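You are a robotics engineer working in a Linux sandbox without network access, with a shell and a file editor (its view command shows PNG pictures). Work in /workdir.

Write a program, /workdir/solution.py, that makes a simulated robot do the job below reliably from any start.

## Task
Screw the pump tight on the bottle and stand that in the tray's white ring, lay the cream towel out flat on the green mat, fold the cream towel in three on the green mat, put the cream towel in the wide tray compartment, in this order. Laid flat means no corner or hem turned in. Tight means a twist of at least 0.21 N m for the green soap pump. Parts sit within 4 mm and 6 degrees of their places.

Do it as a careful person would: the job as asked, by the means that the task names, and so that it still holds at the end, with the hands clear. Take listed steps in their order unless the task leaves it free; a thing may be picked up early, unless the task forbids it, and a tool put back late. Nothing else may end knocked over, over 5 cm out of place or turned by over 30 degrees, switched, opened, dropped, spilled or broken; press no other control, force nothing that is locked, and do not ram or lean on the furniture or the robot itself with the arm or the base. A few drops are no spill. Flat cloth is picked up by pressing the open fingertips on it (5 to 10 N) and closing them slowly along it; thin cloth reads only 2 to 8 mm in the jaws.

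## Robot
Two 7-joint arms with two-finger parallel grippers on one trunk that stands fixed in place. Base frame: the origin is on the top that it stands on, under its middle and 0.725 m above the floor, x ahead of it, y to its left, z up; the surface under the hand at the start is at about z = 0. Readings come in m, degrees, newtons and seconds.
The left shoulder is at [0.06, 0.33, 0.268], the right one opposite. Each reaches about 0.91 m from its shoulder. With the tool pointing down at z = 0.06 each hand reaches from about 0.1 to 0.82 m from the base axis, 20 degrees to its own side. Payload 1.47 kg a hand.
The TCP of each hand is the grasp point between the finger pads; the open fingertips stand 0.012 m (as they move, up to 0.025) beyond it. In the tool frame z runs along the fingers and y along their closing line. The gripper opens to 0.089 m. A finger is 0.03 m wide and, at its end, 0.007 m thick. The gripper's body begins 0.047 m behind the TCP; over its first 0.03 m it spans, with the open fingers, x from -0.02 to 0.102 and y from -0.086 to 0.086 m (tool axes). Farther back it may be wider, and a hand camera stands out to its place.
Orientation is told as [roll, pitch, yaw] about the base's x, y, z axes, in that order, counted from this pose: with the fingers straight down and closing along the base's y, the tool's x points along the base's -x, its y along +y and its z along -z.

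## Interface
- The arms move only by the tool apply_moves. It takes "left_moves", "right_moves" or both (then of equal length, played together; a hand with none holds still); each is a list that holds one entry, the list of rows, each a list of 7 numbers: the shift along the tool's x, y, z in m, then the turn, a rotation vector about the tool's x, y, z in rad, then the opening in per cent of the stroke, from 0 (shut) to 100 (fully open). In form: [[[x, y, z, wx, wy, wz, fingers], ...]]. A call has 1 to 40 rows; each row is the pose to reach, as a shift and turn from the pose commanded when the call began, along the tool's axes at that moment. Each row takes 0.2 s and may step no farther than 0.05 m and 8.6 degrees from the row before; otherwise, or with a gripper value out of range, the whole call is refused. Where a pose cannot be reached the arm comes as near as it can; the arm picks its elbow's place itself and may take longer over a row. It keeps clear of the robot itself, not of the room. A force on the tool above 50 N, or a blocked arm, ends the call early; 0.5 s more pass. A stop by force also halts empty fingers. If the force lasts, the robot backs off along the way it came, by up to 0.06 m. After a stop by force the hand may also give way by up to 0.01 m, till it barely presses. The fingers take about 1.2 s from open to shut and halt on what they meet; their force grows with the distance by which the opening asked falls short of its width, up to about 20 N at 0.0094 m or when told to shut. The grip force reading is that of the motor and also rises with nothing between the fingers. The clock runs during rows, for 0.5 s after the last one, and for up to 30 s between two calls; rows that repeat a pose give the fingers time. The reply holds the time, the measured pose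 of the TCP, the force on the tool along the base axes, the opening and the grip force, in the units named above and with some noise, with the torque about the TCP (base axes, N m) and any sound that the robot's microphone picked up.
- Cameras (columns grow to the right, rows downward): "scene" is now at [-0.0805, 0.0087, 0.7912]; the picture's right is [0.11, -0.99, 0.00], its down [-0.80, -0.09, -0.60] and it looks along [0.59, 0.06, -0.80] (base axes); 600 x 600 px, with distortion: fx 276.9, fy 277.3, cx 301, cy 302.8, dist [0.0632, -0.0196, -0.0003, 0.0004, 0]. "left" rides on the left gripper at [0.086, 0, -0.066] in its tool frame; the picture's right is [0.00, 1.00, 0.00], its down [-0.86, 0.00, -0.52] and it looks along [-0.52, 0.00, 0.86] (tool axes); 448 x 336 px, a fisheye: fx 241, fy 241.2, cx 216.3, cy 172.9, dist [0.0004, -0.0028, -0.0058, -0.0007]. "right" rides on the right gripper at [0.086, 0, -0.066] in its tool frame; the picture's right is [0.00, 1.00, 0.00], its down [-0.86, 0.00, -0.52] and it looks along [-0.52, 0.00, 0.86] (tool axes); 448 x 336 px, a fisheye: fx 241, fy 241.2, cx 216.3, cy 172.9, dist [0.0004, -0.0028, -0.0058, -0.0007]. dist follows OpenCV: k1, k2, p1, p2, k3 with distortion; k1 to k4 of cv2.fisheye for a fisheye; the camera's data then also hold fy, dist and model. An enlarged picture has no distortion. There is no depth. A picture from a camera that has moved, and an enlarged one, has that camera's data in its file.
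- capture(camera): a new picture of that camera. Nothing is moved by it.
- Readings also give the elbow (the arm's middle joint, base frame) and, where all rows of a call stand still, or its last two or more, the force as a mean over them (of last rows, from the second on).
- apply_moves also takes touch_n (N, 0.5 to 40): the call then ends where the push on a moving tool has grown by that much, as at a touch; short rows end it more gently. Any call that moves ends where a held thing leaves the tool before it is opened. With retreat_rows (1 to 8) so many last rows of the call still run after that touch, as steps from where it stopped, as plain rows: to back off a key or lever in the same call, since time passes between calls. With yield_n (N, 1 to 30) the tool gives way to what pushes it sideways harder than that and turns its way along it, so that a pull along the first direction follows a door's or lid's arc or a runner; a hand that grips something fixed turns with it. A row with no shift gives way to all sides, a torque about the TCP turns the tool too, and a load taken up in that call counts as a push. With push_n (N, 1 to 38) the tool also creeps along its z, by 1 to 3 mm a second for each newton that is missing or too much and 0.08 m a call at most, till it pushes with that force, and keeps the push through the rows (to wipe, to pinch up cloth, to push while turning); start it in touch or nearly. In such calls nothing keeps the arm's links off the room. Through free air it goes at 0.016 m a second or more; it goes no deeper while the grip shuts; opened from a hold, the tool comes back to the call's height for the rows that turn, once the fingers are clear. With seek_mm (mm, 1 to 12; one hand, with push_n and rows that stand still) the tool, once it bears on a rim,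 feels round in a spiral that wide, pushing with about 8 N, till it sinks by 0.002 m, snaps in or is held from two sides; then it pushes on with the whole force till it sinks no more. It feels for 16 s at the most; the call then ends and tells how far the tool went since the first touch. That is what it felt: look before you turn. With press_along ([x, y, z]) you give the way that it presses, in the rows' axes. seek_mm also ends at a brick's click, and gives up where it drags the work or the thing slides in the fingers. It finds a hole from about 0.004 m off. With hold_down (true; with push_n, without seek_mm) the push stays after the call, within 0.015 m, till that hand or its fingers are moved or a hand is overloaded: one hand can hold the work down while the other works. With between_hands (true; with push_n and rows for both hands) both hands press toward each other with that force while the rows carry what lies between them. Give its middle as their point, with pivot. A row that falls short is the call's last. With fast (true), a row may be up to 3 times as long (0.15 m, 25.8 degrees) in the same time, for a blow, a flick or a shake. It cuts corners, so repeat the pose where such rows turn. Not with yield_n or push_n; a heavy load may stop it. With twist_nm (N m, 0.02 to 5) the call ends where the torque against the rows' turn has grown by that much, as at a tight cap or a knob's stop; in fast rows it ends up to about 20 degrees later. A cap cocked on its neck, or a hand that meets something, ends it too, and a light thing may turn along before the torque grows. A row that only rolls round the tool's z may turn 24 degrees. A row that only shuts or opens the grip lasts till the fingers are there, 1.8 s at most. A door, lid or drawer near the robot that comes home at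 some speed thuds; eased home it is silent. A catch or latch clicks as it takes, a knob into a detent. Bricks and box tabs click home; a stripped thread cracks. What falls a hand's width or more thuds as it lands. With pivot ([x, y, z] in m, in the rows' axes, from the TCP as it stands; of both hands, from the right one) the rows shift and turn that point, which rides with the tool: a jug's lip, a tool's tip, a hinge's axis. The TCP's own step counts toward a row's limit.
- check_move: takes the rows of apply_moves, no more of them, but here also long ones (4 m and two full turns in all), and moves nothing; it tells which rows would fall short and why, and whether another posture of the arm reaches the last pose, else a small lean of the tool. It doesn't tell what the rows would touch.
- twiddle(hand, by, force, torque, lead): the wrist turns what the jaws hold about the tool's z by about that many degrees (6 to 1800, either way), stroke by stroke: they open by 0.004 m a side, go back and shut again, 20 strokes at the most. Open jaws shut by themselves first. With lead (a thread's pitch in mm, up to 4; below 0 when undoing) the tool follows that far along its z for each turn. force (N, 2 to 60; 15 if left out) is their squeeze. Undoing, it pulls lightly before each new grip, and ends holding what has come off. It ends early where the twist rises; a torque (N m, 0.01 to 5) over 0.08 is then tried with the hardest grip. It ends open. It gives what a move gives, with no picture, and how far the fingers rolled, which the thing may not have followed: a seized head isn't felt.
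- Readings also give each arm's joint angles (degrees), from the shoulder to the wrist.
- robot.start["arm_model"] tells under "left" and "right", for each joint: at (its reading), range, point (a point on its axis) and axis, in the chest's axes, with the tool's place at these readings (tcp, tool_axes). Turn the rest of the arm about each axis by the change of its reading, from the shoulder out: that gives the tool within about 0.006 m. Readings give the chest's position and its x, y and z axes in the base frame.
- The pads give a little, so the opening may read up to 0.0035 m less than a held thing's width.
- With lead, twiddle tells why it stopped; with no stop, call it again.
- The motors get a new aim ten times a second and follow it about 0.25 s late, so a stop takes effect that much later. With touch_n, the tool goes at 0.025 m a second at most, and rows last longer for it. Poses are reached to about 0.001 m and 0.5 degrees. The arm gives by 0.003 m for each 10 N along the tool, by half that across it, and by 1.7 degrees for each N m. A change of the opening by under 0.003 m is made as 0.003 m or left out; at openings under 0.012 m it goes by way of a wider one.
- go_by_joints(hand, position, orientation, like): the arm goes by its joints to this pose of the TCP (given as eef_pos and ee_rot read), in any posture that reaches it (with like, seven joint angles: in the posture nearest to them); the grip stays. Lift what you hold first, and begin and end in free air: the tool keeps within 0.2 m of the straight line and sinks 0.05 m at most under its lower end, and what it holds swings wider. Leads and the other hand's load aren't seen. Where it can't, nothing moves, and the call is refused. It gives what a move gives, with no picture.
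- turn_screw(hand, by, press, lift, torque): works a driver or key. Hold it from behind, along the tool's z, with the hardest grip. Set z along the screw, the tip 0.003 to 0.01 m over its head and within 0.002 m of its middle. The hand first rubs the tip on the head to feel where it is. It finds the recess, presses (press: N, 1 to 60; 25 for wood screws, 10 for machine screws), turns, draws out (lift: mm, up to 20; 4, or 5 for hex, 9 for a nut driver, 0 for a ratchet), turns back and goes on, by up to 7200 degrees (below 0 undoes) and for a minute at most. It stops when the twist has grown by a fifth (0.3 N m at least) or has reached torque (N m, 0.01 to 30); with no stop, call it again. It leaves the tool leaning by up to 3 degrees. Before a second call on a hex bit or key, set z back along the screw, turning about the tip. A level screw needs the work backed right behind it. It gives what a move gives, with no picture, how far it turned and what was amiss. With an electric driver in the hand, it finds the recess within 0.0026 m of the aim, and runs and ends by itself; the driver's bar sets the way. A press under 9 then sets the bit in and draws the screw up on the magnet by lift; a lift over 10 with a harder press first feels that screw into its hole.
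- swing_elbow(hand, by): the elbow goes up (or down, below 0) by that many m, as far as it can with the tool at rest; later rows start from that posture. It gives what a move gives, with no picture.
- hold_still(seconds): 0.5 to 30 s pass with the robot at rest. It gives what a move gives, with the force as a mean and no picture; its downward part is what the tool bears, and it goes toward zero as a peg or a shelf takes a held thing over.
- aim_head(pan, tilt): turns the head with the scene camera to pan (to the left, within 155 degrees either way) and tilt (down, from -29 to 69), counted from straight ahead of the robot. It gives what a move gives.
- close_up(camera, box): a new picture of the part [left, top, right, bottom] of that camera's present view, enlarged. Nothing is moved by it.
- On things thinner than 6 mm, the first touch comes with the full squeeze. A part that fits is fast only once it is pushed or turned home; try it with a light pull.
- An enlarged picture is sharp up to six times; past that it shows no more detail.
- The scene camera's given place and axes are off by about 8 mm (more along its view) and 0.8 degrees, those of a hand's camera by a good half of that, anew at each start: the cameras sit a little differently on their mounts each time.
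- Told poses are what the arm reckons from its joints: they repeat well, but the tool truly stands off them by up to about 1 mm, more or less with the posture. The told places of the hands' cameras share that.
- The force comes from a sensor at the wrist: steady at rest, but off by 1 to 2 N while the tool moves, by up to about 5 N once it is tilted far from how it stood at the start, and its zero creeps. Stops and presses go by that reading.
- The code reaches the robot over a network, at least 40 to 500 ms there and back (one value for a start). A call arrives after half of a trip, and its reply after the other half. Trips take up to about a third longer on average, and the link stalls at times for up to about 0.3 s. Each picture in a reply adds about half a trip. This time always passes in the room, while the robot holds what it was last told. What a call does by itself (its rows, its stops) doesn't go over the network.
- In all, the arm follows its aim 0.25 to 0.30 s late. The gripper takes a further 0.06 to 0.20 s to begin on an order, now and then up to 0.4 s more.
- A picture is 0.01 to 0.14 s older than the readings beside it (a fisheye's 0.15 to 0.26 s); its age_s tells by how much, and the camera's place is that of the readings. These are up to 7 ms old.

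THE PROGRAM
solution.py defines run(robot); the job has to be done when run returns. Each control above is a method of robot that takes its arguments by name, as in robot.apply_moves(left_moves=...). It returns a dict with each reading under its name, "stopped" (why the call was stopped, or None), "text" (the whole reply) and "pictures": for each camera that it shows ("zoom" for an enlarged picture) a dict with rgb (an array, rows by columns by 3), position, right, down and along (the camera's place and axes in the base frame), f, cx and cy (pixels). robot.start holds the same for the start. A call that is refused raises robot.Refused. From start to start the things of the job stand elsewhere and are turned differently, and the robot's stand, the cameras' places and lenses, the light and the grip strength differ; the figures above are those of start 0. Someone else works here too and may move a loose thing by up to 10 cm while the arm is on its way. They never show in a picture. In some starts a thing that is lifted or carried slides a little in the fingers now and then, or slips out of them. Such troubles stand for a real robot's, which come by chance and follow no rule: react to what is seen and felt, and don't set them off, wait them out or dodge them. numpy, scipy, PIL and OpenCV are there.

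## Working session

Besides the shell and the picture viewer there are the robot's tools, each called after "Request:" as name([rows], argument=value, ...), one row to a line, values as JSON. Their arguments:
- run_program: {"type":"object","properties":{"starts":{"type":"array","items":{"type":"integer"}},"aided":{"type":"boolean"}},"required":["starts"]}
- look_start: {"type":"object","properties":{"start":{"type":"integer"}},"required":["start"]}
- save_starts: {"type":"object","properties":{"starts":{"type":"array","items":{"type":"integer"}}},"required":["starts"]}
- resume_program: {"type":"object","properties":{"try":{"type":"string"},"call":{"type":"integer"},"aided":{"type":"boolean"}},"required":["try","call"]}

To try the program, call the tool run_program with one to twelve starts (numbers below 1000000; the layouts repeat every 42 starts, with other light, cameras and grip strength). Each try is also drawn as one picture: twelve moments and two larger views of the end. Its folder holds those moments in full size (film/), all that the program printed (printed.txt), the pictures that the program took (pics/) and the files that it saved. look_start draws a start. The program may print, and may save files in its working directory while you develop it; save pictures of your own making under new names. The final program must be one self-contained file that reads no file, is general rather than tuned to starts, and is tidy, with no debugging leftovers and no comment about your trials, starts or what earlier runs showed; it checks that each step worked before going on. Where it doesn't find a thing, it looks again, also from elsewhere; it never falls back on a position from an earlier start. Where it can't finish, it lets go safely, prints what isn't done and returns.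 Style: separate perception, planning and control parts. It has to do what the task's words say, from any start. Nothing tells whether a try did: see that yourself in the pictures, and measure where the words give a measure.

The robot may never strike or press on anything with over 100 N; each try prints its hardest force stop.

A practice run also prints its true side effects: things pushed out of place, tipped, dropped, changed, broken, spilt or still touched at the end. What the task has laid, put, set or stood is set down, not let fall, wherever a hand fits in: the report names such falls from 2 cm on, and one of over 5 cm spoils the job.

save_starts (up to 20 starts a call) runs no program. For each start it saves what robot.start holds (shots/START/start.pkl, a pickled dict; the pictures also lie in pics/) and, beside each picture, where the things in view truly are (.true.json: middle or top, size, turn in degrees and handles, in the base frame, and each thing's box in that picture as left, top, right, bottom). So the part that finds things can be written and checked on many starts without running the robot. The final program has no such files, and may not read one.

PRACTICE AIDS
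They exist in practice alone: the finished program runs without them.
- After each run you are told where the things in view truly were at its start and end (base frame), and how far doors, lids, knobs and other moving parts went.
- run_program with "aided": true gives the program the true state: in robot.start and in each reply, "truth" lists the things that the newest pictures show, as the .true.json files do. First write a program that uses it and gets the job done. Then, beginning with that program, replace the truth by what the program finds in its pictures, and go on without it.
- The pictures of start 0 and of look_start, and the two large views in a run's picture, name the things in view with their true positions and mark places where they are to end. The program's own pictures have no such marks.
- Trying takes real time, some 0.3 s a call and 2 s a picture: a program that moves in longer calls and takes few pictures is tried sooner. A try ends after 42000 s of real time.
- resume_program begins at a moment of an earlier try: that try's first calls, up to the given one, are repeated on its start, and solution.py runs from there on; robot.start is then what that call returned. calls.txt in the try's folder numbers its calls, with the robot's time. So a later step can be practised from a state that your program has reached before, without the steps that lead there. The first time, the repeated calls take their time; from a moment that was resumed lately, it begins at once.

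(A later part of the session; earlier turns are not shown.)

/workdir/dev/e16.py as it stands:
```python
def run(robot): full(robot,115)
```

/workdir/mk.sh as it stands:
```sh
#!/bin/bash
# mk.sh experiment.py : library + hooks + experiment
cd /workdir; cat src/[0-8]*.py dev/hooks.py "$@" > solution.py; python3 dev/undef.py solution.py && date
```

```bash
cd /workdir; cat src/00_head.py src/10_geom.py src/20_pic.py src/21_scene.py src/22_pump_see.py
```

```text
"""Screws the pump on the bottle, stands it in the ring, then flattens, folds and stows the towel.

Parts, in this order: geometry, perception, planning, control, and the job itself.
Lengths are in metres; angles are in degrees, except for joint vectors (radians).
"""
import contextlib
import itertools
import re

import cv2
import numpy as np
from scipy import ndimage, optimize
from scipy.spatial.transform import Rotation

HANDS = ("left", "right")
OTHER = {"left": "right", "right": "left"}
SIDE = {"left": 1.0, "right": -1.0}
UP = np.array([0.0, 0.0, 1.0])
TOOL_DOWN = np.diag([-1.0, 1.0, -1.0])
STROKE = 0.089
TOWEL_SIZE = np.array([0.418, 0.257])
CAMERA_IN_TOOL = np.array([0.086, 0.0, -0.066])
SIGHT_PITCH = 17.0          # from the tool's z to the middle of the view that the fingers leave free


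class Failure(Exception):
    """A step could not be done."""


class Mishap(Failure):
    """An attempt went wrong in a way that a fresh look and another attempt may mend."""


# ---------------------------------------------------------------- geometry

def unit(v):
    v = np.asarray(v, float)
    return v / np.linalg.norm(v, axis=-1, keepdims=True)


def at_height(point, z):
    return np.array([point[0], point[1], z], float)


def heading(yaw):
    return np.array([np.cos(np.radians(yaw)), np.sin(np.radians(yaw)), 0.0])


def bearing(v):
    return float(np.degrees(np.arctan2(v[1], v[0])))


def wrap(angle, period=360.0):
    return (angle + period / 2) % period - period / 2


def turn(axis, angle):
    return Rotation.from_rotvec(unit(axis) * angle, degrees=True).as_matrix()


def tool(yaw, lean=0.0, towards=None):
    """Tool axes with the fingers down and the camera facing `yaw`; `lean` tips the fingers that way, or `towards`."""
    return turn(heading((yaw if towards is None else towards) + 90), -lean) @ turn(UP, yaw) @ TOOL_DOWN


def axes_from_reading(angles):
    return Rotation.from_euler("xyz", angles, degrees=True).as_matrix() @ TOOL_DOWN


def reading_from_axes(axes):
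    spin = axes @ TOOL_DOWN.T
    yaw = bearing(spin[:, 0])
    rest = turn(UP, -yaw) @ spin
    return np.array([bearing([rest[1, 1], -rest[1, 2]]), bearing([rest[0, 0], -rest[2, 0]]), yaw])


def viewpoint(target, yaw, distance, depression=90.0):
    """Tool pose from which the hand's camera looks at a target."""
    axes = tool(yaw, 90.0 - depression - SIGHT_PITCH)
    sight = tool(yaw, 90.0 - depression)[:, 2]
    return np.asarray(target) - sight * distance - axes @ CAMERA_IN_TOOL, axes


class Box:
    """A level rectangle; its first side runs along `yaw`."""

    def __init__(self, centre, yaw, size):
        self.centre, self.yaw, self.size = at_height(centre, 0.0), float(yaw), np.asarray(size, float)
        self.along, self.across = heading(yaw), heading(yaw + 90)

    def local(self, points):
        offset = np.asarray(points)[..., :2] - self.centre[:2]
        return np.stack([offset @ self.along[:2], offset @ self.across[:2]], -1)

    def world(self, u, v, z=0.0):
        u, v = np.asarray(u, float)[..., None], np.asarray(v, float)[..., None]
        return self.centre + u * self.along + v * self.across + z * UP

    def corners(self, z=0.0):
        return self.world(np.array([1, -1, -1, 1]) * self.size[0] / 2, np.array([1, 1, -1, -1]) * self.size[1] / 2, z)

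    def grid(self, *counts):
        """Points that are spread evenly over the rectangle, its outline included."""
        u, v = np.meshgrid(*(np.linspace(-0.5, 0.5, count) * size for count, size in zip(counts, self.size)))
        return self.world(u.ravel(), v.ravel())

    def facing(self, yaw):
        """The same rectangle with its first side as near to a bearing as may be."""
        quarters = int(round((yaw - self.yaw) / 90))
        return Box(self.centre, self.yaw + 90 * quarters, self.size[::-1] if quarters % 2 else self.size)

    def distance(self, points):
        """Level distance to the outline, negative inside."""
        excess = np.abs(self.local(points)) - self.size / 2
        return np.linalg.norm(np.maximum(excess, 0), axis=-1) + np.minimum(excess.max(-1), 0)


def count_near(points, point, radius):
    return sum(np.linalg.norm((other - point)[:2]) < radius for other in points)


def steps_between(a, b, step, step_angle):
    angle = np.degrees(Rotation.from_matrix(a[1].T @ b[1]).magnitude())
    return max(1, int(np.ceil(max(np.linalg.norm(b[0] - a[0]) / step, angle / step_angle) - 1e-6)))


def interpolate(a, b, count):
    """`count` poses from just after pose a up to pose b."""
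    spin = Rotation.from_matrix(a[1].T @ b[1]).as_rotvec()
    return [(a[0] + (b[0] - a[0]) * t, a[1] @ Rotation.from_rotvec(spin * t).as_matrix())
            for t in np.arange(1, count + 1) / count]


def smoothed(start, track, width=5):
    """The running mean of a track of poses: it sets off and stops gently, so that what hangs from the hand hardly swings."""
    poses = [start] * (width - 1) + track + track[-1:] * (width - 1)
    positions, spins = np.array([pose[0] for pose in poses]), Rotation.from_matrix([pose[1] for pose in poses])
    return [(positions[i:i + width].mean(0), spins[i:i + width].mean().as_matrix()) for i in range(len(poses) - width + 1)]


# ---------------------------------------------------------------- perception: pictures

# Hues of the surfaces under neutral light, as log(red / green) and log(blue / green).
MAT, TABLE, TRAY, TOWEL, WHITE, PUMP, OTHER_HUE = range(7)
HUES = np.array([(-0.42, -0.22), (-0.20, 0.16), (0.155, -0.345), (0.03, -0.125), (0.0, 0.01), (-1.0, -0.9)])


def hue_of(rgb):
    level = np.log(np.asarray(rgb, np.float32) + 3.0)
    return np.stack([level[..., 0] - level[..., 1], level[..., 2] - level[..., 1]], -1)


def colour_cast(pictures):
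    """The shift of hue that the light and a camera add, judged from the mat, the table and the tray."""
    pixels = np.concatenate([cv2.blur(p.rgb, (5, 5))[::3, ::3].reshape(-1, 3) for p in pictures])
    hues = hue_of(pixels[pixels.max(-1) > 35])
    counts = np.histogram2d(*hues.T, bins=200, range=[[-1.005, 0.995]] * 2)[0]
    density = np.sqrt(ndimage.gaussian_filter(counts, 2.5))
    shifts = np.stack(np.indices((57, 57)), -1).reshape(-1, 2) * 0.01 - 0.28
    mat, table, tray = (ndimage.map_coordinates(density, ((shifts + HUES[k] + 1) * 100).T, order=1) for k in (MAT, TABLE, TRAY))
    return shifts[np.argmax(np.sqrt(mat * table) + 0.3 * tray)]


class Picture:
    """A picture with its camera."""

    def __init__(self, data, cast=(0.0, 0.0)):
        self.data, self.cast = data, np.asarray(cast, np.float32)
        self.rgb, self.f = data["rgb"], data["f"]
        self.position = np.asarray(data["position"], float)
        self.axes = np.array([data["right"], data["down"], data["along"]], float).T
        self.focal = np.array([data["f"], data.get("fy", data["f"])])
        self.middle = np.array([data["cx"], data["cy"]])
        self.dist, self.fisheye = data.get("dist"), data.get("model") == "fisheye"

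    def placed(self, position, axes):
        place = {"position": position, "right": axes[:, 0], "down": axes[:, 1], "along": axes[:, 2]}
        return Picture({**self.data, **place}, self.cast)

    def carried(self, change, shift):
        """The same camera after a rigid motion."""
        return self.placed(change @ self.position + shift, change @ self.axes)

    def project(self, points):
        x, y, z = np.moveaxis((np.asarray(points, float) - self.position) @ self.axes, -1, 0)
        k = self.dist
        if self.fisheye:
            radius = np.hypot(x, y) + 1e-12
            angle = np.arctan2(radius, z)
            square = np.minimum(angle, 1.3) ** 2
            scale = angle * (1 + square * (k[0] + square * (k[1] + square * (k[2] + square * k[3])))) / radius
            u, v = x * scale, y * scale
        else:
            u, v = x / np.maximum(z, 1e-3), y / np.maximum(z, 1e-3)
            if k is not None:
                square = np.minimum(u * u + v * v, 2.5)
                scale = 1 + square * (k[0] + square * (k[1] + square * k[4]))
                u, v = (u * scale + 2 * k[2] * u * v + k[3] * (square + 2 * u * u),
                        v * scale + 2 * k[3] * u * v + k[2] * (square + 2 * v * v))
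        return np.stack([u, v], -1) * self.focal + self.middle

    def sample(self, points, image=None):
        """Values seen at a grid of points; zero where they are out of view."""
        uv = np.clip(self.project(points), -1e4, 1e4).astype(np.float32)
        image = self.rgb.astype(np.float32) if image is None else image
        return cv2.remap(image, uv[..., 0], uv[..., 1], cv2.INTER_LINEAR)

    def hues(self, colours):
        return hue_of(colours) - self.cast

    def surfaces(self, colours):
        """Which surface each colour belongs to."""
        hues = self.hues(colours)
        distance = np.linalg.norm(hues[..., None, :] - HUES, axis=-1)
        kind = np.where((distance.min(-1) < 0.16) & (colours.max(-1) > 24), distance.argmin(-1), OTHER_HUE)
        return np.where((hues[..., 0] < -0.62) & (hues[..., 1] < -0.55) & (colours[..., 1] > 18), PUMP, kind)


class TopView:
    """A picture laid on a level plane: rows run along x, columns along y."""

    def __init__(self, picture, centre, radius, cell, height=0.0):
        self.picture, self.cell = picture, cell
        ticks = np.arange(-round(radius / cell), round(radius / cell) + 1) * cell
        self.origin = np.array([centre[0] + ticks[0], centre[1] + ticks[0], height])
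        self.points = self.place(np.stack(np.indices((len(ticks), len(ticks))), -1))
        self.colours = picture.sample(self.points, cv2.GaussianBlur(picture.rgb.astype(np.float32), (0, 0), 0.8))
        self.kind = picture.surfaces(self.colours)

    def place(self, cells):
        cells = np.asarray(cells, float)
        return self.origin + np.concatenate([cells * self.cell, 0 * cells[..., :1]], -1)

    def at(self, field, points):
        cells = (np.asarray(points)[..., :2] - self.origin[:2]) / self.cell
        return ndimage.map_coordinates(field, np.moveaxis(cells, -1, 0), order=1)


def behind_balls(eye, points, balls):
    """Which points have one of the balls (x, y, z, radius) between them and the eye."""
    sight, hidden = unit(points - eye).astype(np.float32), np.zeros(points.shape[:-1], bool)
    for ball in balls:
        offset = ball[:3] - eye
        hidden |= sight @ offset.astype(np.float32) > np.sqrt(max(offset @ offset - ball[3] ** 2, 0.0))
    return hidden


# ---------------------------------------------------------------- perception: the mat, the tray and the cameras

MAT_SIZE = np.array([0.5, 0.4])
TRAY_SIZE = np.array([0.26, 0.32])
TRAY_HEIGHT = 0.02
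TRAY_FLOOR = 0.005
TRAY_WALL = 0.007
MOUNT_ERROR = {"scene": (0.008, 0.014), "left": (0.0045, 0.008), "right": (0.0045, 0.008)}
ARM_ERROR = (0.0005, 0.001)


def find_rectangle(pictures, size, height, inside, outside):
    """The rectangle that best parts one surface from those around it, and the share of it that was seen."""
    cell, votes = 0.005, 0.0
    for picture in pictures:
        view = TopView(picture, [0.35, 0.0], 0.8, cell, height)
        votes = votes + np.float32(view.kind == inside) - np.float32(np.isin(view.kind, outside))
    votes = np.clip(votes, -1, 1).astype(np.float32)
    offsets = np.stack(np.indices((141, 141)), -1) * cell - 0.35
    found = []
    for yaw in range(0, 180, 3):
        depth = Box([0, 0], yaw, size).distance(offsets)
        shape = np.float32(depth < 0) - np.float32((depth >= 0) & (depth < 0.03))
        score = cv2.filter2D(votes, -1, shape, borderType=cv2.BORDER_CONSTANT)
        found.append((score.max(), yaw, np.unravel_index(score.argmax(), score.shape)))
    _, yaw, peak = max(found)
    box = Box(view.place(peak), yaw, size)
    return box, float(np.mean(votes[box.distance(view.points) < 0]))


def sides(box):
    """Middle, outward normal and length of each side."""
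    return [(box.centre + sign * normal * depth / 2, sign * normal, length) for sign in (1, -1)
            for normal, depth, length in ((box.along, *box.size), (box.across, *box.size[::-1]))]


def edge_points(picture, middle, normal, length, reach, inside, outside):
    """Points along a side, within `reach` of it, where one surface gives way to another."""
    along = np.linspace(-0.5, 0.5, 31)[:, None, None] * (length - 0.035) * np.cross(UP, normal)
    across = np.linspace(-1, 1, 61)[:, None] * (reach + 0.008) * normal
    grid = middle + along + across
    colours = sum(picture.sample(grid + np.cross(UP, normal) * shift) for shift in (-0.003, 0, 0.003)) / 3
    kind, span, points = picture.surfaces(colours), int(round(30 * 0.008 / (reach + 0.008))), []
    for row, kinds, line in zip(colours, kind, grid):
        fit = np.cumsum(kinds == inside) - np.cumsum(np.isin(kinds, outside))
        k = int(np.mean(np.flatnonzero(fit == fit.max())))
        if not span <= k < len(row) - span:
            continue
        before, after = slice(k - span, k - span // 2), slice(k + span // 2 + 1, k + span + 1)
        if np.all(kinds[before] == inside) and np.all(np.isin(kinds[after], outside)):
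            a, b = row[before].mean(0), row[after].mean(0)
            share = (row[k - span:k + span + 1] - b) @ (a - b) / ((a - b) @ (a - b))
            points.append(line[k - span] + (line[1] - line[0]) * (share.sum() - 0.5))
    return np.array(points).reshape(-1, 3)


def corrected(picture, mount, error):
    """The picture with its camera shifted and turned by an error that is given in the mount's axes."""
    change = Rotation.from_rotvec(mount @ error[3:]).as_matrix()
    return picture.placed(picture.position + mount @ error[:3], change @ picture.axes)


def calibrate(shots, mat):
    """Fits the mat's place and each camera's mounting error to the mat's edges in (camera, mount, picture) shots."""
    cameras = list(MOUNT_ERROR)
    spread = np.concatenate([[0.05, 0.05, 5.0]] + [np.repeat(MOUNT_ERROR[c], 3) for c in cameras]
                            + [np.repeat(ARM_ERROR, 3)] * len(shots))

    def unpack(x):
        x = x * spread
        errors = x[3:].reshape(-1, 6)
        placed = [corrected(picture, mount, errors[cameras.index(camera)] + errors[3 + i])
                  for i, (camera, mount, picture) in enumerate(shots)]
        return Box(mat.centre[:2] + x[:2], mat.yaw + x[2], mat.size), dict(zip(cameras, errors)), placed

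    def misses(x, rays):
        box, _, placed = unpack(x)
        out = [x]
        for picture, seen in zip(placed, rays):
            for (middle, normal, _), ray in zip(sides(box), seen):
                plane = unit(np.cross(middle - picture.position, np.cross(UP, normal)))
                miss = ray @ picture.axes.T @ plane / 0.0012
                out.append(miss / (1 + miss ** 2 / 4) ** 0.35)
        return np.concatenate(out)

    x = np.zeros(len(spread))
    for reach in (0.035, 0.012, 0.006):
        box, _, placed = unpack(x)
        rays = [[unit(edge_points(p, *side, reach, MAT, [TABLE]) - p.position) @ p.axes for side in sides(box)]
                for p in placed]
        x = optimize.least_squares(misses, x, args=(rays,), max_nfev=12).x
    return unpack(x)[:2]


def refine_tray(pictures, tray):
    """Fits the tray to its outline, which shows just under the rounded top of its walls."""
    for reach in (0.016, 0.006):
        rows, misses = [np.diag([0.02, 0.02, 0.002])], [np.zeros(3)]
        for picture, (middle, normal, length) in itertools.product(pictures, sides(tray)):
            points = edge_points(picture, middle + UP * 0.68 * TRAY_HEIGHT, normal, length - 0.02, reach, TRAY, [MAT, TABLE])
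            lever = np.cross(points - tray.centre, normal)[:, 2]
            rows.append(np.column_stack([np.tile(normal[:2], (len(points), 1)), lever]))
            misses.append((points - middle) @ normal)
        rows, misses = np.vstack(rows), np.concatenate(misses)
        step = optimize.least_squares(lambda x: rows @ x - misses, np.zeros(3), loss="soft_l1", f_scale=0.001).x
        tray = Box(tray.centre[:2] + step[:2], tray.yaw + np.degrees(step[2]), tray.size)
    return tray


# ---------------------------------------------------------------- perception: the pump, the bottle and the ring

def hoop(radius, height, out=0.0):
    angles = np.linspace(0, 2 * np.pi, 24, endpoint=False)
    return np.column_stack([out + radius * np.cos(angles), radius * np.sin(angles), np.full(24, height)])


# The pump's parts as convex shapes, green or not, from the collar's middle: x along the nozzle, z up the stem.
PUMP_PARTS = [(np.vstack([hoop(*h) for h in part]), green) for part, green in (
    ([(0.0147, -0.0086), (0.0147, 0.0061), (0.0122, 0.0086)], 1),
    ([(0.0147, 0.0061)], 1),
    ([(0.0089, 0.0086), (0.0089, 0.0117)], 0),
    ([(0.0066, 0.0244), (0.0066, 0.0335)], 1),
    ([(0.0086, 0.0325), (0.0086, 0.0386), (0.0061, 0.0411), (0.003, 0.0345, 0.0295), (0.003, 0.0386, 0.0295)], 1))]
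PUMP_GREEN_MIDDLE = np.array([0.003, 0.0, 0.013])
COLLAR_RADIUS = 0.0145
BOTTLE_RADIUS = 0.025
NECK_HEIGHT = 0.091
# White circles: radius, how far beside it the white has ended, and height over the floor that they stand on.
NECK_CIRCLES = [(0.011, 0.0022, NECK_HEIGHT), (0.013, 0.003, 0.0745)]
BOTTLE_CIRCLES = NECK_CIRCLES + [(0.0205, 0.005, 0.004)]
RING_CIRCLE = (0.029, 0.0045, 0.007)
RING_IN_TRAY = np.array([-0.0925, -0.0695])
DIVIDER_IN_TRAY = -0.0575
COMPARTMENT_IN_TRAY = np.array([0.035, 0.0])
COMPARTMENT_SIZE = np.array([0.178, 0.306])


class Pump:
    """The middle of the pump's collar, and its axes: nozzle, side, stem."""

    def __init__(self, collar, axes, match=0.0):
        self.collar, self.axes, self.match = collar, axes, match
        self.nozzle, self.stem = axes[:, 0], axes[:, 2]
        self.upright = self.stem[2] > 0.7

    def moved(self, change, frame):
        return Pump(self.collar + frame @ change[:3], Rotation.from_rotvec(frame @ change[3:], degrees=True).as_matrix() @ self.axes)


class PumpView:
    """Matches the pump's shape to the green and to the edges in a picture."""

    def __init__(self, picture):
        self.picture = picture
        colours = cv2.GaussianBlur(picture.rgb.astype(np.float32), (0, 0), 1.2)
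        hues, kind = picture.hues(colours), picture.surfaces(colours)
        neutral = colours / np.exp([picture.cast[0], 0.0, picture.cast[1]])
        green = neutral[..., 1] > 1.55 * neutral[..., ::2].max(-1) + 2
        ground = np.isin(kind, (TABLE, TRAY)) | ((colours.max(-1) > 16) & (hues[..., 0] > 0.1))
        self.evidence = np.select([green, ground, kind == MAT], [1.0, -1.0, -0.4], -0.1).astype(np.float32)
        self.green = max(green.sum(), 1)
        slopes = np.stack(np.gradient(np.log(colours + 5), axis=(1, 0)), -1)
        size = np.sqrt(np.sum(slopes ** 2, (2, 3)))
        slopes /= (np.maximum(ndimage.maximum_filter(size, 5), 0.04))[..., None, None]
        u, v = slopes[..., 0], slopes[..., 1]
        self.edges = cv2.GaussianBlur(np.stack([(u * u - v * v).sum(-1), 2 * (u * v).sum(-1)], -1), (0, 0), 2.5)

    def match(self, pump):
        """How well the green fills the pump's shape, and how well edges follow the outlines of its parts."""
        shape, lines = np.zeros(self.evidence.shape, np.uint8), []
        for part, green in PUMP_PARTS:
            outline = np.clip(self.picture.project(pump.collar + part @ pump.axes.T), -2e3, 2e3)
            hull = cv2.convexHull(np.round(outline * 16).astype(np.int32))
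            cv2.fillConvexPoly(shape, hull, green, shift=4)
            lines.append(np.stack([hull[:, 0], np.roll(hull[:, 0], -1, 0)], 1) / 16)
        start, end = np.concatenate(lines).astype(np.float32).transpose(1, 0, 2)
        du, dv = (end - start).T
        length, points = np.hypot(du, dv) + 1e-6, start + (end - start) * np.float32([0.1, 0.3, 0.5, 0.7, 0.9])[:, None, None]
        seen = cv2.remap(self.edges, points[..., 0], points[..., 1], cv2.INTER_LINEAR).mean(0)
        along = np.sum((seen[:, 0] * (dv * dv - du * du) - seen[:, 1] * 2 * du * dv) / length) / length.sum()
        return cv2.mean(self.evidence, shape)[0] * cv2.countNonZero(shape) / self.green, along

    def find(self, spot, floor, with_bottle):
        """The pump that is seen towards a spot: lying on the floor, or upright on the bottle."""
        lying = [(floor + (BOTTLE_RADIUS if with_bottle else COLLAR_RADIUS),
                  np.column_stack([heading(yaw + 90) * side, UP * side, heading(yaw)]))
                 for yaw in range(0, 360, 15) for side in (1, -1)]
        upright = [(floor + NECK_HEIGHT, turn(UP, yaw)) for yaw in range(0, 360, 15)]
        eye, fits = self.picture.position, []
        for poses, spread in ((lying, (0.005, 0.0005, 0.005, 1, 10, 25)), (upright, (0.005, 0.005, 0.002, 1, 1, 20))):
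            guesses = []
            for height, axes in poses:
                middle = axes @ PUMP_GREEN_MIDDLE
                guesses.append(Pump(eye + (spot - eye) * (height + middle[2] - eye[2]) / (spot[2] - eye[2]) - middle, axes))
            fits += [fit_pump([self], guess, spread) for guess in sorted(guesses, key=lambda pump: self.match(pump)[0])[-2:]]
        return max(fits, key=lambda pump: pump.match)


def fit_pump(views, guess, spread, frame=None):
    """The best match about a guess; `spread` tells how far off that may be, along and about the frame's or its own axes."""
    frame = guess.axes if frame is None else frame

    def match(x):
        pump = guess.moved(x * spread, frame)
        return np.mean([view.match(pump) for view in views], axis=0)

    def improve(x, size, weights):
        options = {"initial_simplex": x + size * np.eye(7, 6), "xatol": 0.015, "fatol": 3e-4, "maxfev": 350}
        found = optimize.minimize(lambda x: 0.004 * x @ x - match(x) @ weights, x, method="Nelder-Mead", options=options)
        return found.fun, found.x
    starts = [np.zeros(6), improve(np.zeros(6), 0.8, (1.0, 0.3))[1]]
    best = min((improve(improve(x, 0.5, (0.5, 2.0))[1], -0.2, (0.3, 2.0)) for x in starts), key=lambda found: found[0])[1]
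    pump = guess.moved(best * spread, frame)
    return Pump(pump.collar, pump.axes, match(best)[0])


def green_spots(picture, centre, radius):
    """Where there are green patches of about the pump's size, the nearest to the centre first."""
    view = TopView(picture, centre, radius, 0.002, 0.02)
    green = ndimage.binary_opening(view.kind == PUMP)
    labels, count = ndimage.label(ndimage.binary_dilation(green, iterations=6))
    patches = [view.points[green & (labels == k + 1)] for k in range(count)]
    spots = [patch.mean(0) for patch in patches if 2.5e-4 < len(patch) * view.cell ** 2 < 6e-3]
    return sorted(spots, key=lambda spot: np.linalg.norm(spot - centre))


def find_circles(picture, centre, reach, circles):
    """Where white circles stand one above the other within reach of a point, and how plainly they show."""
    neutral = picture.rgb / np.exp([picture.cast[0], 0.0, picture.cast[1]])
    light = cv2.GaussianBlur(np.log(neutral.min(-1) + 10).astype(np.float32), (0, 0), 0.7)
    spokes = np.array([heading(yaw) for yaw in range(0, 360, 15)])
    offsets = [(radius + np.array([-width, 0, width]))[:, None, None] * spokes + UP * height for radius, width, height in circles]

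    def contrast(inner, on, outer):
        ridge = np.sort(np.minimum(on - inner, on - outer) + 0.25 * (2 * on - inner - outer), axis=0)
        return ridge[2:-6].mean(0)
    cell, margin, count = 0.0012, 30, 2 * int(reach / 0.0012) + 1
    ticks = (np.arange(count + 2 * margin) - count // 2 - margin) * cell
    grid, scores = centre + np.stack(np.broadcast_arrays(ticks[:, None], ticks[None, :], 0.0), -1), 0.0
    for rims in offsets:
        plane = picture.sample(grid + UP * rims[0, 0, 2], light)
        cells = margin + np.round(rims[..., :2] / cell).astype(int)
        scores = scores + contrast(*(np.array([plane[i:i + count, j:j + count] for i, j in rim]) for rim in cells))
    middle = grid[margin:-margin, margin:-margin].reshape(-1, 3)[scores.argmax()]
    for step in (cell / 2, cell / 8):
        near = middle + np.array([(i, j, 0) for i in range(-4, 5) for j in range(-4, 5)]) * step
        scores = sum(contrast(*(picture.sample(rim[:, None] + near, light) for rim in rims)) for rims in offsets)
        middle = near[scores.argmax()]
    return middle, float(scores.max())


def oriented_tray(tray, ring):
    """The tray turned so that its wide compartment lies along its first axis; it goes with its ring where that has moved."""
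    yaw = tray.yaw + (180 if tray.local(ring)[0] > 0 else 0)
    centre = Box(ring, yaw, tray.size).world(*-RING_IN_TRAY)
    return Box(centre if np.linalg.norm(centre - tray.centre) > 0.008 else tray.centre, yaw, tray.size)
```

```bash
cd /workdir; ./mk.sh dev/wrap.py dev/full.py dev/e16.py; cat dev/hooks.py; cp -r src /tmp/src_027; ps aux | grep tmock | head -3
```

```text
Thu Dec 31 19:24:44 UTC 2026
import pickle as _pk, time as _tm, traceback as _tb
np.set_printoptions(precision=4,suppress=True,linewidth=200)
_LOG=open('log.txt','w')
def log(*a): print(*a,file=_LOG,flush=True)
class Spy:
    def __init__(s,r):
        s._r=r; s.start=r.start; s.Refused=r.Refused; s.n=0; s.t0=_tm.time(); s.truth={}; s.last=r.start; s.keep=[]; s._note(r.start)
    def _note(s,r):
        for t in r.get('truth',[]): s.truth[t['name']]=t
    def __getattr__(s,name):
        f=getattr(s._r,name)
        def call(**k):
            s.n+=1
            try: r=f(**k)
            except s.Refused as e:
                log(f'#{s.n} {name} REFUSED {str(e)[:250]}'); raise
            s._note(r)
            if name in('capture','close_up'):
                pic=r['pictures'][k['camera'] if name=='capture' else 'zoom']
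                cv2.imwrite(f'p{s.n:03d}.png',pic['rgb'][:,:,::-1])
                _pk.dump(dict(pic=pic,camera=k['camera'],truth=dict(s.truth),reply={a:b for a,b in s.last.items() if a not in('pictures','text')}),open(f'p{s.n:03d}.pkl','wb'))
                log(f'#{s.n} {name} {k}')
            elif 'clock' in r:
                s.last=r
                hs=[h for h in HANDS if h+'_moves' in k or k.get('hand')==h] or HANDS
                o={a:b for a,b in k.items() if not a.endswith('_moves') and a not in('position','orientation','like','hand')}
                ex=[x[:170] for x in r['text'].split('\n') if not x.startswith(('left_','right_','clock','chest','head')) and 'joints allow' not in x]
                for h in hs:
                    log(f"#{s.n} {name[:5]} {o or ''} t={r['clock']}/{_tm.time()-s.t0:.0f} {h[0]} p={r[h+'_eef_pos']} r={r[h+'_ee_rot']} F={r[h+'_force']} T={r[h+'_wrist_torque']} g={r[h+'_finger_gap']}/{r[h+'_grasp_force']}".replace(', ',','))
                if ex: log('      >>',ex)
            else: log(f'#{s.n} {name}',r['text'][:250])
            return r
        return call
def tw(spy):
    t=spy.truth.get('cream towel')
    if t: log('   towel',t['own_corners'],t['lies_open'],t['top_z'])
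    return t
def tp(spy):
    for n in('green soap pump','ribbed bottle'):
        t=spy.truth.get(n)
        if t: log('   ',n,t['centre'],'yaw',t['yaw'],'tilt',t['tilt'],{k:v for k,v in t.items() if k not in('name','centre','yaw','tilt','size','foot_top_z','box')})
def true_room(spy):
    room=Room(); T=spy.truth
    room.mat=Box(T['green mat']['top'],T['green mat']['yaw'],T['green mat']['size'])
    t=T['washstand tray']; room.tray=Box(t['centre'],t['yaw'],t['size'][:2])
    if 'ribbed bottle' in T:
        c=T['ribbed bottle']['centre']; room.things['bottle']=np.array([[c[0],c[1],z,r] for z,r in((0.025,0.028),(0.055,0.028),(0.085,0.018))])
    return room
agent    17089  0.0  0.0   4320  2676 ?        S    19:24   0:00 grep tmock
```

Request:
run_program(starts=[252,253,257,258,263,269,271,277,279,284,288,293])

```text
start 252: the program ran to its end; ended at 737 s after 322 calls; force stops 0; side effects: none; picture: runs/027_start252/film.png
truly, at the start (base frame, m): washstand tray middle [0.563, -0.204, 0.01], turned 77.0 degrees; ribbed bottle middle [0.5, -0.164, 0.051], turned 77.0 degrees; green soap pump middle [0.625, -0.195, 0.02], turned -6.0 degrees; cream towel middle [0.355, 0.223, 0.018], its own corners [[0.265, 0.15, 0.007], [0.408, 0.131, 0.003], [0.484, 0.124, 0.003], [0.272, 0.19, 0.058]], 32% lying open; green mat top [0.385, 0.12, 0.0], turned -90.0 degrees; wide tray compartment top [0.571, -0.17, 0.005], turned 77.0 degrees; green soap pump head middle [0.638, -0.132, 0.018], slid to -0.0 (shut 0.0, open 0.009); blank module middle [0.285, 0.392, 0.016], turned -87.0 degrees; blue barred rocker middle [0.375, 0.433, 0.021], turned -90.0 degrees
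truly, at the end (base frame, m): washstand tray middle [0.563, -0.204, 0.01], turned 77.0 degrees; ribbed bottle middle [0.609, -0.312, 0.051], turned 48.0 degrees; green soap pump middle [0.609, -0.312, 0.059], turned -180.0 degrees; cream towel middle [0.578, -0.167, 0.016], its own corners [[0.67, -0.267, 0.028], [0.439, -0.179, 0.033], [0.475, -0.072, 0.02], [0.717, -0.152, 0.021]], 35% lying open; green mat top [0.385, 0.12, 0.0], turned -90.0 degrees; wide tray compartment top [0.571, -0.17, 0.005], turned 77.0 degrees
truly, parts that move: green soap pump head slides from 0 (shut) to 9 (open) mm: -0 at the start, -0 to -0 on the way, -0 at the end
pump done 204.5 121
towel done 734.6 321 pump at ring True

start 253: the program ran to its end; ended at 584 s after 261 calls; force stops 0; side effects: none; picture: runs/027_start253/film.png
truly, at the start (base frame, m): washstand tray middle [0.544, -0.109, 0.01], turned -104.0 degrees; ribbed bottle middle [0.606, -0.15, 0.051], turned -104.0 degrees; green soap pump middle [0.482, -0.118, 0.02], turned 173.0 degrees; cream towel middle [0.158, -0.064, 0.019], its own corners [[0.213, -0.169, 0.007], [0.239, -0.072, 0.007], [0.27, 0.057, 0.006], [0.172, -0.147, 0.052]], 31% lying open; green mat top [0.18, -0.015, 0.0], turned 0.0 degrees; wide tray compartment top [0.536, -0.143, 0.005], turned -104.0 degrees; green soap pump head middle [0.468, -0.18, 0.018], slid to -0.0 (shut 0.0, open 0.009)
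truly, at the end (base frame, m): washstand tray middle [0.544, -0.109, 0.01], turned -104.0 degrees; ribbed bottle middle [0.498, -0.002, 0.051], turned -144.0 degrees; green soap pump middle [0.498, -0.002, 0.059], turned 59.0 degrees; cream towel middle [0.53, -0.139, 0.017], its own corners [[0.392, -0.181, 0.024], [0.635, -0.232, 0.038], [0.667, -0.113, 0.019], [0.419, -0.058, 0.019]], 35% lying open; green mat top [0.18, -0.015, 0.0], turned 0.0 degrees; wide tray compartment top [0.536, -0.143, 0.005], turned -104.0 degrees
truly, parts that move: green soap pump head slides from 0 (shut) to 9 (open) mm: -0 at the start, -0 to -0 on the way, -0 at the end
pump done 224.4 121
towel done 581.2 260 pump at ring True

start 257: the program ran to its end; ended at 864 s after 398 calls; force stops 0; side effects: none; picture: runs/027_start257/film.png
truly, at the start (base frame, m): washstand tray middle [0.499, -0.154, 0.01], turned -122.0 degrees; ribbed bottle middle [0.545, -0.212, 0.051], turned -122.0 degrees; green soap pump middle [0.438, -0.142, 0.02], turned 155.0 degrees; cream towel middle [0.117, -0.089, 0.018], its own corners [[0.158, -0.198, 0.006], [0.208, -0.107, 0.027], [0.245, 0.015, 0.005], [0.11, -0.172, 0.063]], 33% lying open; green mat top [0.18, -0.015, 0.0], turned 0.0 degrees; wide tray compartment top [0.481, -0.183, 0.005], turned -122.0 degrees; green soap pump head middle [0.405, -0.197, 0.018], slid to -0.0 (shut 0.0, open 0.009)
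truly, at the end (base frame, m): washstand tray middle [0.535, -0.163, 0.01], turned -101.0 degrees; ribbed bottle middle [0.486, -0.057, 0.051], turned -128.0 degrees; green soap pump middle [0.486, -0.057, 0.059], turned 79.0 degrees; cream towel middle [0.528, -0.195, 0.015], its own corners [[0.435, -0.092, 0.021], [0.675, -0.167, 0.02], [0.646, -0.27, 0.012], [0.394, -0.223, 0.019]], 37% lying open; green mat top [0.18, -0.015, 0.0], turned 0.0 degrees; wide tray compartment top [0.528, -0.197, 0.005], turned -101.0 degrees
truly, parts that move: green soap pump head slides from 0 (shut) to 9 (open) mm: -0 at the start, -0 to -0 on the way, -0 at the end
pump done 201.1 121
trying the towel again: the fingers closed on nothing
towel done 862.6 397 pump at ring True

start 258: the program ran to its end; ended at 657 s after 288 calls; force stops 0; side effects: none; picture: runs/027_start258/film.png
truly, at the start (base frame, m): washstand tray middle [0.357, -0.345, 0.01], turned 74.0 degrees; ribbed bottle middle [0.296, -0.302, 0.051], turned 74.0 degrees; green soap pump middle [0.419, -0.339, 0.02], turned -9.0 degrees; cream towel middle [0.321, 0.087, 0.019], its own corners [[0.229, 0.018, 0.006], [0.327, 0.006, 0.006], [0.462, 0.004, 0.004], [0.234, 0.064, 0.056]], 31% lying open; green mat top [0.335, 0.07, 0.0], turned -90.0 degrees; wide tray compartment top [0.366, -0.312, 0.005], turned 74.0 degrees; green soap pump head middle [0.435, -0.277, 0.018], slid to -0.0 (shut 0.0, open 0.009)
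truly, at the end (base frame, m): washstand tray middle [0.357, -0.345, 0.01], turned 74.0 degrees; ribbed bottle middle [0.399, -0.454, 0.051], turned 50.0 degrees; green soap pump middle [0.399, -0.454, 0.059], turned -119.0 degrees; cream towel middle [0.363, -0.303, 0.016], its own corners [[0.508, -0.271, 0.031], [0.265, -0.209, 0.026], [0.229, -0.33, 0.02], [0.475, -0.387, 0.019]], 34% lying open; green mat top [0.335, 0.07, 0.0], turned -90.0 degrees; wide tray compartment top [0.366, -0.312, 0.005], turned 74.0 degrees
truly, parts that move: green soap pump head slides from 0 (shut) to 9 (open) mm: -0 at the start, -0 to -0 on the way, -0 at the end
pump done 220.8 126
towel done 654.0 287 pump at ring True

start 263: the program ran to its end; ended at 611 s after 254 calls; force stops 0; side effects: none; picture: runs/027_start263/film.png
truly, at the start (base frame, m): washstand tray middle [0.227, 0.002, 0.01], turned 171.0 degrees; ribbed bottle middle [0.191, -0.063, 0.051], turned 171.0 degrees; green soap pump middle [0.214, 0.063, 0.02], turned 88.0 degrees; cream towel middle [0.595, 0.026, 0.019], its own corners [[0.595, 0.136, 0.006], [0.522, 0.061, 0.005], [0.444, -0.04, 0.005], [0.62, 0.104, 0.055]], 31% lying open; green mat top [0.52, 0.015, 0.0], turned -180.0 degrees; wide tray compartment top [0.193, 0.008, 0.005], turned 171.0 degrees; green soap pump head middle [0.15, 0.072, 0.018], slid to -0.0 (shut 0.0, open 0.009)
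truly, at the end (base frame, m): washstand tray middle [0.227, 0.002, 0.01], turned 171.0 degrees; ribbed bottle middle [0.332, 0.056, 0.051], turned -24.0 degrees; green soap pump middle [0.332, 0.056, 0.059], turned 99.0 degrees; cream towel middle [0.189, 0.005, 0.017], its own corners [[0.123, 0.123, 0.018], [0.115, -0.124, 0.015], [0.228, -0.126, 0.014], [0.239, 0.127, 0.017]], 36% lying open; green mat top [0.52, 0.015, 0.0], turned -180.0 degrees; wide tray compartment top [0.193, 0.008, 0.005], turned 171.0 degrees
truly, parts that move: green soap pump head slides from 0 (shut) to 9 (open) mm: -0 at the start, -0 to -0 on the way, -0 at the end
pump done 246.3 124
towel done 607.0 253 pump at ring True

start 269: the program ran to its end; ended at 680 s after 313 calls; force stops 0; side effects: none; picture: runs/027_start269/film.png
truly, at the start (base frame, m): washstand tray middle [0.451, -0.164, 0.01], turned -116.0 degrees; ribbed bottle middle [0.502, -0.217, 0.051], turned -116.0 degrees; green soap pump middle [0.388, -0.158, 0.02], turned 160.0 degrees; cream towel middle [0.16, -0.026, 0.017], its own corners [[0.199, -0.133, 0.005], [0.265, -0.007, 0.003], [0.288, 0.082, 0.004], [0.163, -0.113, 0.055]], 33% lying open; green mat top [0.18, -0.015, 0.0], turned 0.0 degrees; wide tray compartment top [0.435, -0.195, 0.005], turned -116.0 degrees; green soap pump head middle [0.361, -0.217, 0.018], slid to -0.0 (shut 0.0, open 0.009)
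truly, at the end (base frame, m): washstand tray middle [0.488, -0.16, 0.01], turned -106.0 degrees; ribbed bottle middle [0.445, -0.052, 0.051], turned -145.0 degrees; green soap pump middle [0.445, -0.052, 0.059], turned 52.0 degrees; cream towel middle [0.475, -0.199, 0.016], its own corners [[0.607, -0.167, 0.015], [0.353, -0.123, 0.016], [0.349, -0.245, 0.034], [0.596, -0.284, 0.024]], 35% lying open; green mat top [0.18, -0.015, 0.0], turned 0.0 degrees; wide tray compartment top [0.478, -0.194, 0.005], turned -106.0 degrees
truly, parts that move: green soap pump head slides from 0 (shut) to 9 (open) mm: -0 at the start, -0 to -0 on the way, -0 at the end
pump done 227.1 126
trying the towel again: the right hand doesn't get down to the towel
towel done 678.2 312 pump at ring True

start 271: the program ran to its end; ended at 538 s after 338 calls; force stops 0; side effects: none; picture: runs/027_start271/film.png
truly, at the start (base frame, m): washstand tray middle [0.454, -0.147, 0.01], turned -50.0 degrees; ribbed bottle middle [0.524, -0.121, 0.051], turned -50.0 degrees; green soap pump middle [0.424, -0.202, 0.02], turned -134.0 degrees; cream towel middle [0.159, -0.052, 0.018], its own corners [[0.226, -0.145, 0.006], [0.239, -0.048, 0.005], [0.245, 0.087, 0.005], [0.18, -0.138, 0.06]], 32% lying open; green mat top [0.18, -0.015, 0.0], turned 0.0 degrees; wide tray compartment top [0.477, -0.174, 0.005], turned -50.0 degrees; green soap pump head middle [0.466, -0.25, 0.018], slid to -0.0 (shut 0.0, open 0.009)
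truly, at the end (base frame, m): washstand tray middle [0.452, -0.127, 0.01], turned -49.0 degrees; ribbed bottle middle [0.602, -0.099, 0.032], turned 18.0 degrees; green soap pump middle [0.599, -0.093, 0.03], turned -152.0 degrees; cream towel middle [0.159, -0.052, 0.018], its own corners [[0.226, -0.145, 0.006], [0.239, -0.048, 0.005], [0.245, 0.087, 0.005], [0.18, -0.138, 0.06]], 32% lying open; green mat top [0.18, -0.015, 0.0], turned 0.0 degrees; wide tray compartment top [0.475, -0.154, 0.005], turned -49.0 degrees; green soap pump head middle [0.567, -0.037, 0.022], slid to -0.0 (shut 0.0, open 0.009)
truly, parts that move: green soap pump head slides from 0 (shut) to 9 (open) mm: -0 at the start, -0 to -0 on the way, -0 at the end
trying the pump again: a pose was out of reach
trying the pump again: the left arm finds no way
trying the pump again: the left arm finds no way
trying the pump again: the left arm finds no way
trying the pump again: the left arm finds no way
trying the pump again: the left arm finds no way
trying the pump again: the left arm finds no way
trying the pump again: the left arm finds no way
PUMP EXC Failure('the pump could not be screwed on and stood in the ring')
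trying the pump again: the pump is no longer where it was seen
trying the pump again: the pump is no longer where it was seen
trying the pump again: the pump is no longer where it was seen
trying the pump again: the pump has slipped
trying the pump again: the bottle does not go into the ring
trying the pump again: the fingers missed the collar
trying the pump again: the fingers missed the collar
EXC RuntimeError('limit')

start 277: the program ran to its end; ended at 726 s after 302 calls; force stops 0; side effects: none; picture: runs/027_start277/film.png
truly, at the start (base frame, m): washstand tray middle [0.448, -0.279, 0.01], turned 133.0 degrees; ribbed bottle middle [0.379, -0.308, 0.051], turned 133.0 degrees; green soap pump middle [0.475, -0.222, 0.02], turned 49.0 degrees; cream towel middle [0.363, 0.111, 0.018], its own corners [[0.279, 0.034, 0.007], [0.381, 0.021, 0.023], [0.512, 0.038, 0.006], [0.285, 0.078, 0.055]], 31% lying open; green mat top [0.335, 0.07, 0.0], turned -90.0 degrees; wide tray compartment top [0.424, -0.253, 0.005], turned 133.0 degrees; green soap pump head middle [0.43, -0.176, 0.018], slid to -0.0 (shut 0.0, open 0.009); blue barred rocker middle [0.325, 0.383, 0.021], turned -90.0 degrees; blank module middle [0.235, 0.342, 0.016], turned -87.0 degrees; red barred rocker middle [0.325, 0.435, 0.021], turned -90.0 degrees; rocker board middle [0.325, 0.435, 0.011], turned -90.0 degrees; red switch module middle [0.235, 0.398, 0.018], turned -92.0 degrees
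truly, at the end (base frame, m): washstand tray middle [0.448, -0.279, 0.01], turned 133.0 degrees; ribbed bottle middle [0.562, -0.298, 0.051], turned 143.0 degrees; green soap pump middle [0.562, -0.298, 0.059], turned -119.0 degrees; cream towel middle [0.431, -0.257, 0.017], its own corners [[0.469, -0.117, 0.031], [0.301, -0.304, 0.033], [0.394, -0.385, 0.023], [0.551, -0.193, 0.014]], 34% lying open; green mat top [0.335, 0.07, 0.0], turned -90.0 degrees; wide tray compartment top [0.424, -0.253, 0.005], turned 133.0 degrees
truly, parts that move: green soap pump head slides from 0 (shut) to 9 (open) mm: -0 at the start, -0 to -0 on the way, -0 at the end
trying the pump again: the pump has slipped
pump done 340.8 165
towel done 721.5 301 pump at ring True

start 279: the program ran to its end; ended at 656 s after 327 calls; force stops 0; side effects: none; picture: runs/027_start279/film.png
truly, at the start (base frame, m): washstand tray middle [0.482, -0.136, 0.01], turned -30.0 degrees; ribbed bottle middle [0.539, -0.088, 0.051], turned -30.0 degrees; green soap pump middle [0.472, -0.198, 0.02], turned -114.0 degrees; cream towel middle [0.17, -0.042, 0.019], its own corners [[0.231, -0.134, 0.003], [0.245, -0.036, 0.004], [0.253, 0.098, 0.005], [0.194, -0.126, 0.059]], 31% lying open; green mat top [0.18, -0.015, 0.0], turned 0.0 degrees; wide tray compartment top [0.512, -0.154, 0.005], turned -30.0 degrees; green soap pump head middle [0.528, -0.229, 0.018], slid to -0.0 (shut 0.0, open 0.009)
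truly, at the end (base frame, m): washstand tray middle [0.522, -0.129, 0.01], turned -10.0 degrees; ribbed bottle middle [0.418, -0.18, 0.051], turned 65.0 degrees; green soap pump middle [0.418, -0.18, 0.059], turned -60.0 degrees; cream towel middle [0.552, -0.141, 0.017], its own corners [[0.624, -0.256, 0.021], [0.624, -0.008, 0.01], [0.514, -0.01, 0.028], [0.496, -0.264, 0.034]], 36% lying open; green mat top [0.18, -0.015, 0.0], turned 0.0 degrees; wide tray compartment top [0.557, -0.135, 0.005], turned -10.0 degrees
truly, parts that move: green soap pump head slides from 0 (shut) to 9 (open) mm: -0 at the start, -0 to -0 on the way, -0 at the end
pump done 260.0 158
trying the towel again: the right arm finds no way
trying the towel again: the right arm finds no way
towel done 653.9 326 pump at ring True

start 284: the program ran to its end; ended at 567 s after 249 calls; force stops 0; side effects: none; picture: runs/027_start284/film.png
truly, at the start (base frame, m): washstand tray middle [0.494, -0.322, 0.01], turned 11.0 degrees; ribbed bottle middle [0.505, -0.249, 0.051], turned 11.0 degrees; green soap pump middle [0.527, -0.375, 0.02], turned -72.0 degrees; cream towel middle [0.349, 0.105, 0.019], its own corners [[0.267, 0.023, 0.007], [0.369, 0.017, 0.019], [0.501, 0.041, 0.005], [0.274, 0.064, 0.055]], 31% lying open; green mat top [0.385, 0.02, 0.0], turned -90.0 degrees; wide tray compartment top [0.528, -0.316, 0.005], turned 11.0 degrees; green soap pump head middle [0.59, -0.361, 0.018], slid to -0.0 (shut 0.0, open 0.009); blue barred rocker middle [0.375, 0.333, 0.021], turned -90.0 degrees; blank module middle [0.285, 0.292, 0.016], turned -87.0 degrees
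truly, at the end (base frame, m): washstand tray middle [0.494, -0.322, 0.01], turned 11.0 degrees; ribbed bottle middle [0.415, -0.41, 0.051], turned -10.0 degrees; green soap pump middle [0.415, -0.41, 0.059], turned -178.0 degrees; cream towel middle [0.528, -0.307, 0.017], its own corners [[0.451, -0.189, 0.012], [0.5, -0.437, 0.016], [0.616, -0.43, 0.024], [0.569, -0.177, 0.033]], 35% lying open; green mat top [0.385, 0.02, 0.0], turned -90.0 degrees; wide tray compartment top [0.528, -0.316, 0.005], turned 11.0 degrees
truly, parts that move: green soap pump head slides from 0 (shut) to 9 (open) mm: -0 at the start, -0 to -0 on the way, -0 at the end
pump done 208.0 116
towel done 564.5 248 pump at ring True

start 288: the program ran to its end; ended at 657 s after 269 calls; force stops 0; side effects: none; picture: runs/027_start288/film.png
truly, at the start (base frame, m): washstand tray middle [0.476, -0.102, 0.01], turned 32.0 degrees; ribbed bottle middle [0.461, -0.029, 0.051], turned 32.0 degrees; green soap pump middle [0.526, -0.139, 0.02], turned -52.0 degrees; cream towel middle [0.159, 0.005, 0.018], its own corners [[0.242, -0.078, 0.008], [0.238, 0.023, 0.006], [0.228, 0.155, 0.003], [0.197, -0.071, 0.054]], 32% lying open; green mat top [0.18, -0.015, 0.0], turned 0.0 degrees; wide tray compartment top [0.506, -0.084, 0.005], turned 32.0 degrees; green soap pump head middle [0.58, -0.104, 0.018], slid to -0.0 (shut 0.0, open 0.009)
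truly, at the end (base frame, m): washstand tray middle [0.515, -0.098, 0.01], turned 11.0 degrees; ribbed bottle middle [0.438, -0.185, 0.051], turned 59.0 degrees; green soap pump middle [0.438, -0.185, 0.059], turned -119.0 degrees; cream towel middle [0.543, -0.09, 0.016], its own corners [[0.446, 0.0, 0.038], [0.528, -0.232, 0.029], [0.628, -0.193, 0.017], [0.557, 0.054, 0.018]], 34% lying open; green mat top [0.18, -0.015, 0.0], turned 0.0 degrees; wide tray compartment top [0.549, -0.091, 0.005], turned 11.0 degrees
truly, parts that move: green soap pump head slides from 0 (shut) to 9 (open) mm: -0 at the start, -0 to -0 on the way, -0 at the end
pump done 242.9 118
towel done 652.6 268 pump at ring True

start 293: the program ran to its end; ended at 776 s after 316 calls; force stops 0; side effects: none; picture: runs/027_start293/film.png
truly, at the start (base frame, m): washstand tray middle [0.505, 0.042, 0.01], turned -17.0 degrees; ribbed bottle middle [0.55, 0.102, 0.051], turned -17.0 degrees; green soap pump middle [0.51, -0.02, 0.02], turned -100.0 degrees; cream towel middle [0.162, -0.044, 0.018], its own corners [[0.228, -0.142, 0.005], [0.258, -0.032, 0.023], [0.257, 0.097, 0.004], [0.188, -0.126, 0.054]], 32% lying open; green mat top [0.18, -0.015, 0.0], turned 0.0 degrees; wide tray compartment top [0.539, 0.032, 0.005], turned -17.0 degrees; green soap pump head middle [0.572, -0.037, 0.018], slid to -0.0 (shut 0.0, open 0.009)
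truly, at the end (base frame, m): washstand tray middle [0.54, 0.052, 0.01], turned -6.0 degrees; ribbed bottle middle [0.441, -0.007, 0.051], turned 93.0 degrees; green soap pump middle [0.441, -0.007, 0.059], turned -48.0 degrees; cream towel middle [0.572, 0.046, 0.016], its own corners [[0.65, -0.071, 0.014], [0.643, 0.178, 0.01], [0.532, 0.17, 0.03], [0.514, -0.084, 0.018]], 35% lying open; green mat top [0.18, -0.015, 0.0], turned 0.0 degrees; wide tray compartment top [0.575, 0.048, 0.005], turned -6.0 degrees
truly, parts that move: green soap pump head slides from 0 (shut) to 9 (open) mm: -0 at the start, -0 to -0 on the way, -0 at the end
pump done 241.5 121
towel done 773.4 315 pump at ring True
```

```bash
cd /workdir; ls runs | grep 027; python3 dev/ends.py 027 /tmp/ends.png 252 253 257 258 263 269 271 277 279 284 288 293 2>&1 | tail -3; cat dev/ends.py | head -30; cat dev/lg.sh
```

```text
027_start252
027_start253
027_start257
027_start258
027_start263
027_start269
027_start271
027_start277
027_start279
027_start284
027_start288
027_start293
    D=pickle.load(open(f'{d}/c{n+1:03d}.pkl','rb')); p=Picture(D['pic'],D['cast']); t=D['truth']['cream towel']; C=np.array(t['own_corners']); c=at_height(t['centre'],0); size=330
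                                                                                      ~~~~~~~~~~^^^^^^^^^^^^^^^
KeyError: 'cream towel'
# ends.py run out starts... : the packet before and after stowing, enlarged
import sys,re
exec(open('/workdir/dev/off.py').read())
rows=[]
for s in sys.argv[3:]:
    d=f'/workdir/runs/{sys.argv[1]}_start{s}'; txt=open(d+'/log.txt').read()
    ns=[int(l.split()[1]) for l in txt.split('\n') if l.startswith('LOOK') and ('folds=2' in l)]
    T=[]
    for n in ([ns[0],ns[-1]] if ns else []):
        D=pickle.load(open(f'{d}/c{n+1:03d}.pkl','rb')); p=Picture(D['pic'],D['cast']); t=D['truth']['cream towel']; C=np.array(t['own_corners']); c=at_height(t['centre'],0); size=330
        v=TopView(p,c,0.19,0.38/size,0.02); im=np.ascontiguousarray(np.clip(v.colours*190/np.percentile(v.colours,93),0,255).astype(np.uint8)[::-1,::-1,::-1][:size,:size])
        for k,q in enumerate(C):
            u=(q[:2]-c[:2])/0.38*size; cv2.circle(im,(int(size/2-u[1]),int(size/2-u[0])),2,[(0,0,255),(0,255,0),(255,0,0),(0,255,255)][k],-1)
        cv2.putText(im,f"{s}#{n} {t['lies_open']} top {t['top_z']}",(2,12),0,0.45,(255,255,255),1); T.append(im)
    if T: rows.append(np.hstack(T))
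while len(rows)%3: rows.append(0*rows[0])
cv2.imwrite(sys.argv[2],np.vstack([np.hstack(rows[i:i+3]) for i in range(0,len(rows),3)]))
#!/bin/bash
# lg.sh run start from to : log between two call numbers
awk -v a=$3 -v b=$4 '/^#[0-9]+ /{n=substr($1,2)+0} n>=a&&n<=b' /workdir/runs/$1_start$2/log.txt | grep -vE "^(ENTER|LEAVE) lies_flat|^ENTER lay_by_hem|force on the tool changed" | sed -E 's/ T=\[[^]]*\]//; s/,\[.Corner.*\]\) Box/ Box/; s/np.False_/s/g; s/np.True_/L/g; s/,.press_along.: \[[^]]*\]//; s/\/[0-9]+ ([lr]) p=/ \1 /' | cut -c1-${5:-260}
```

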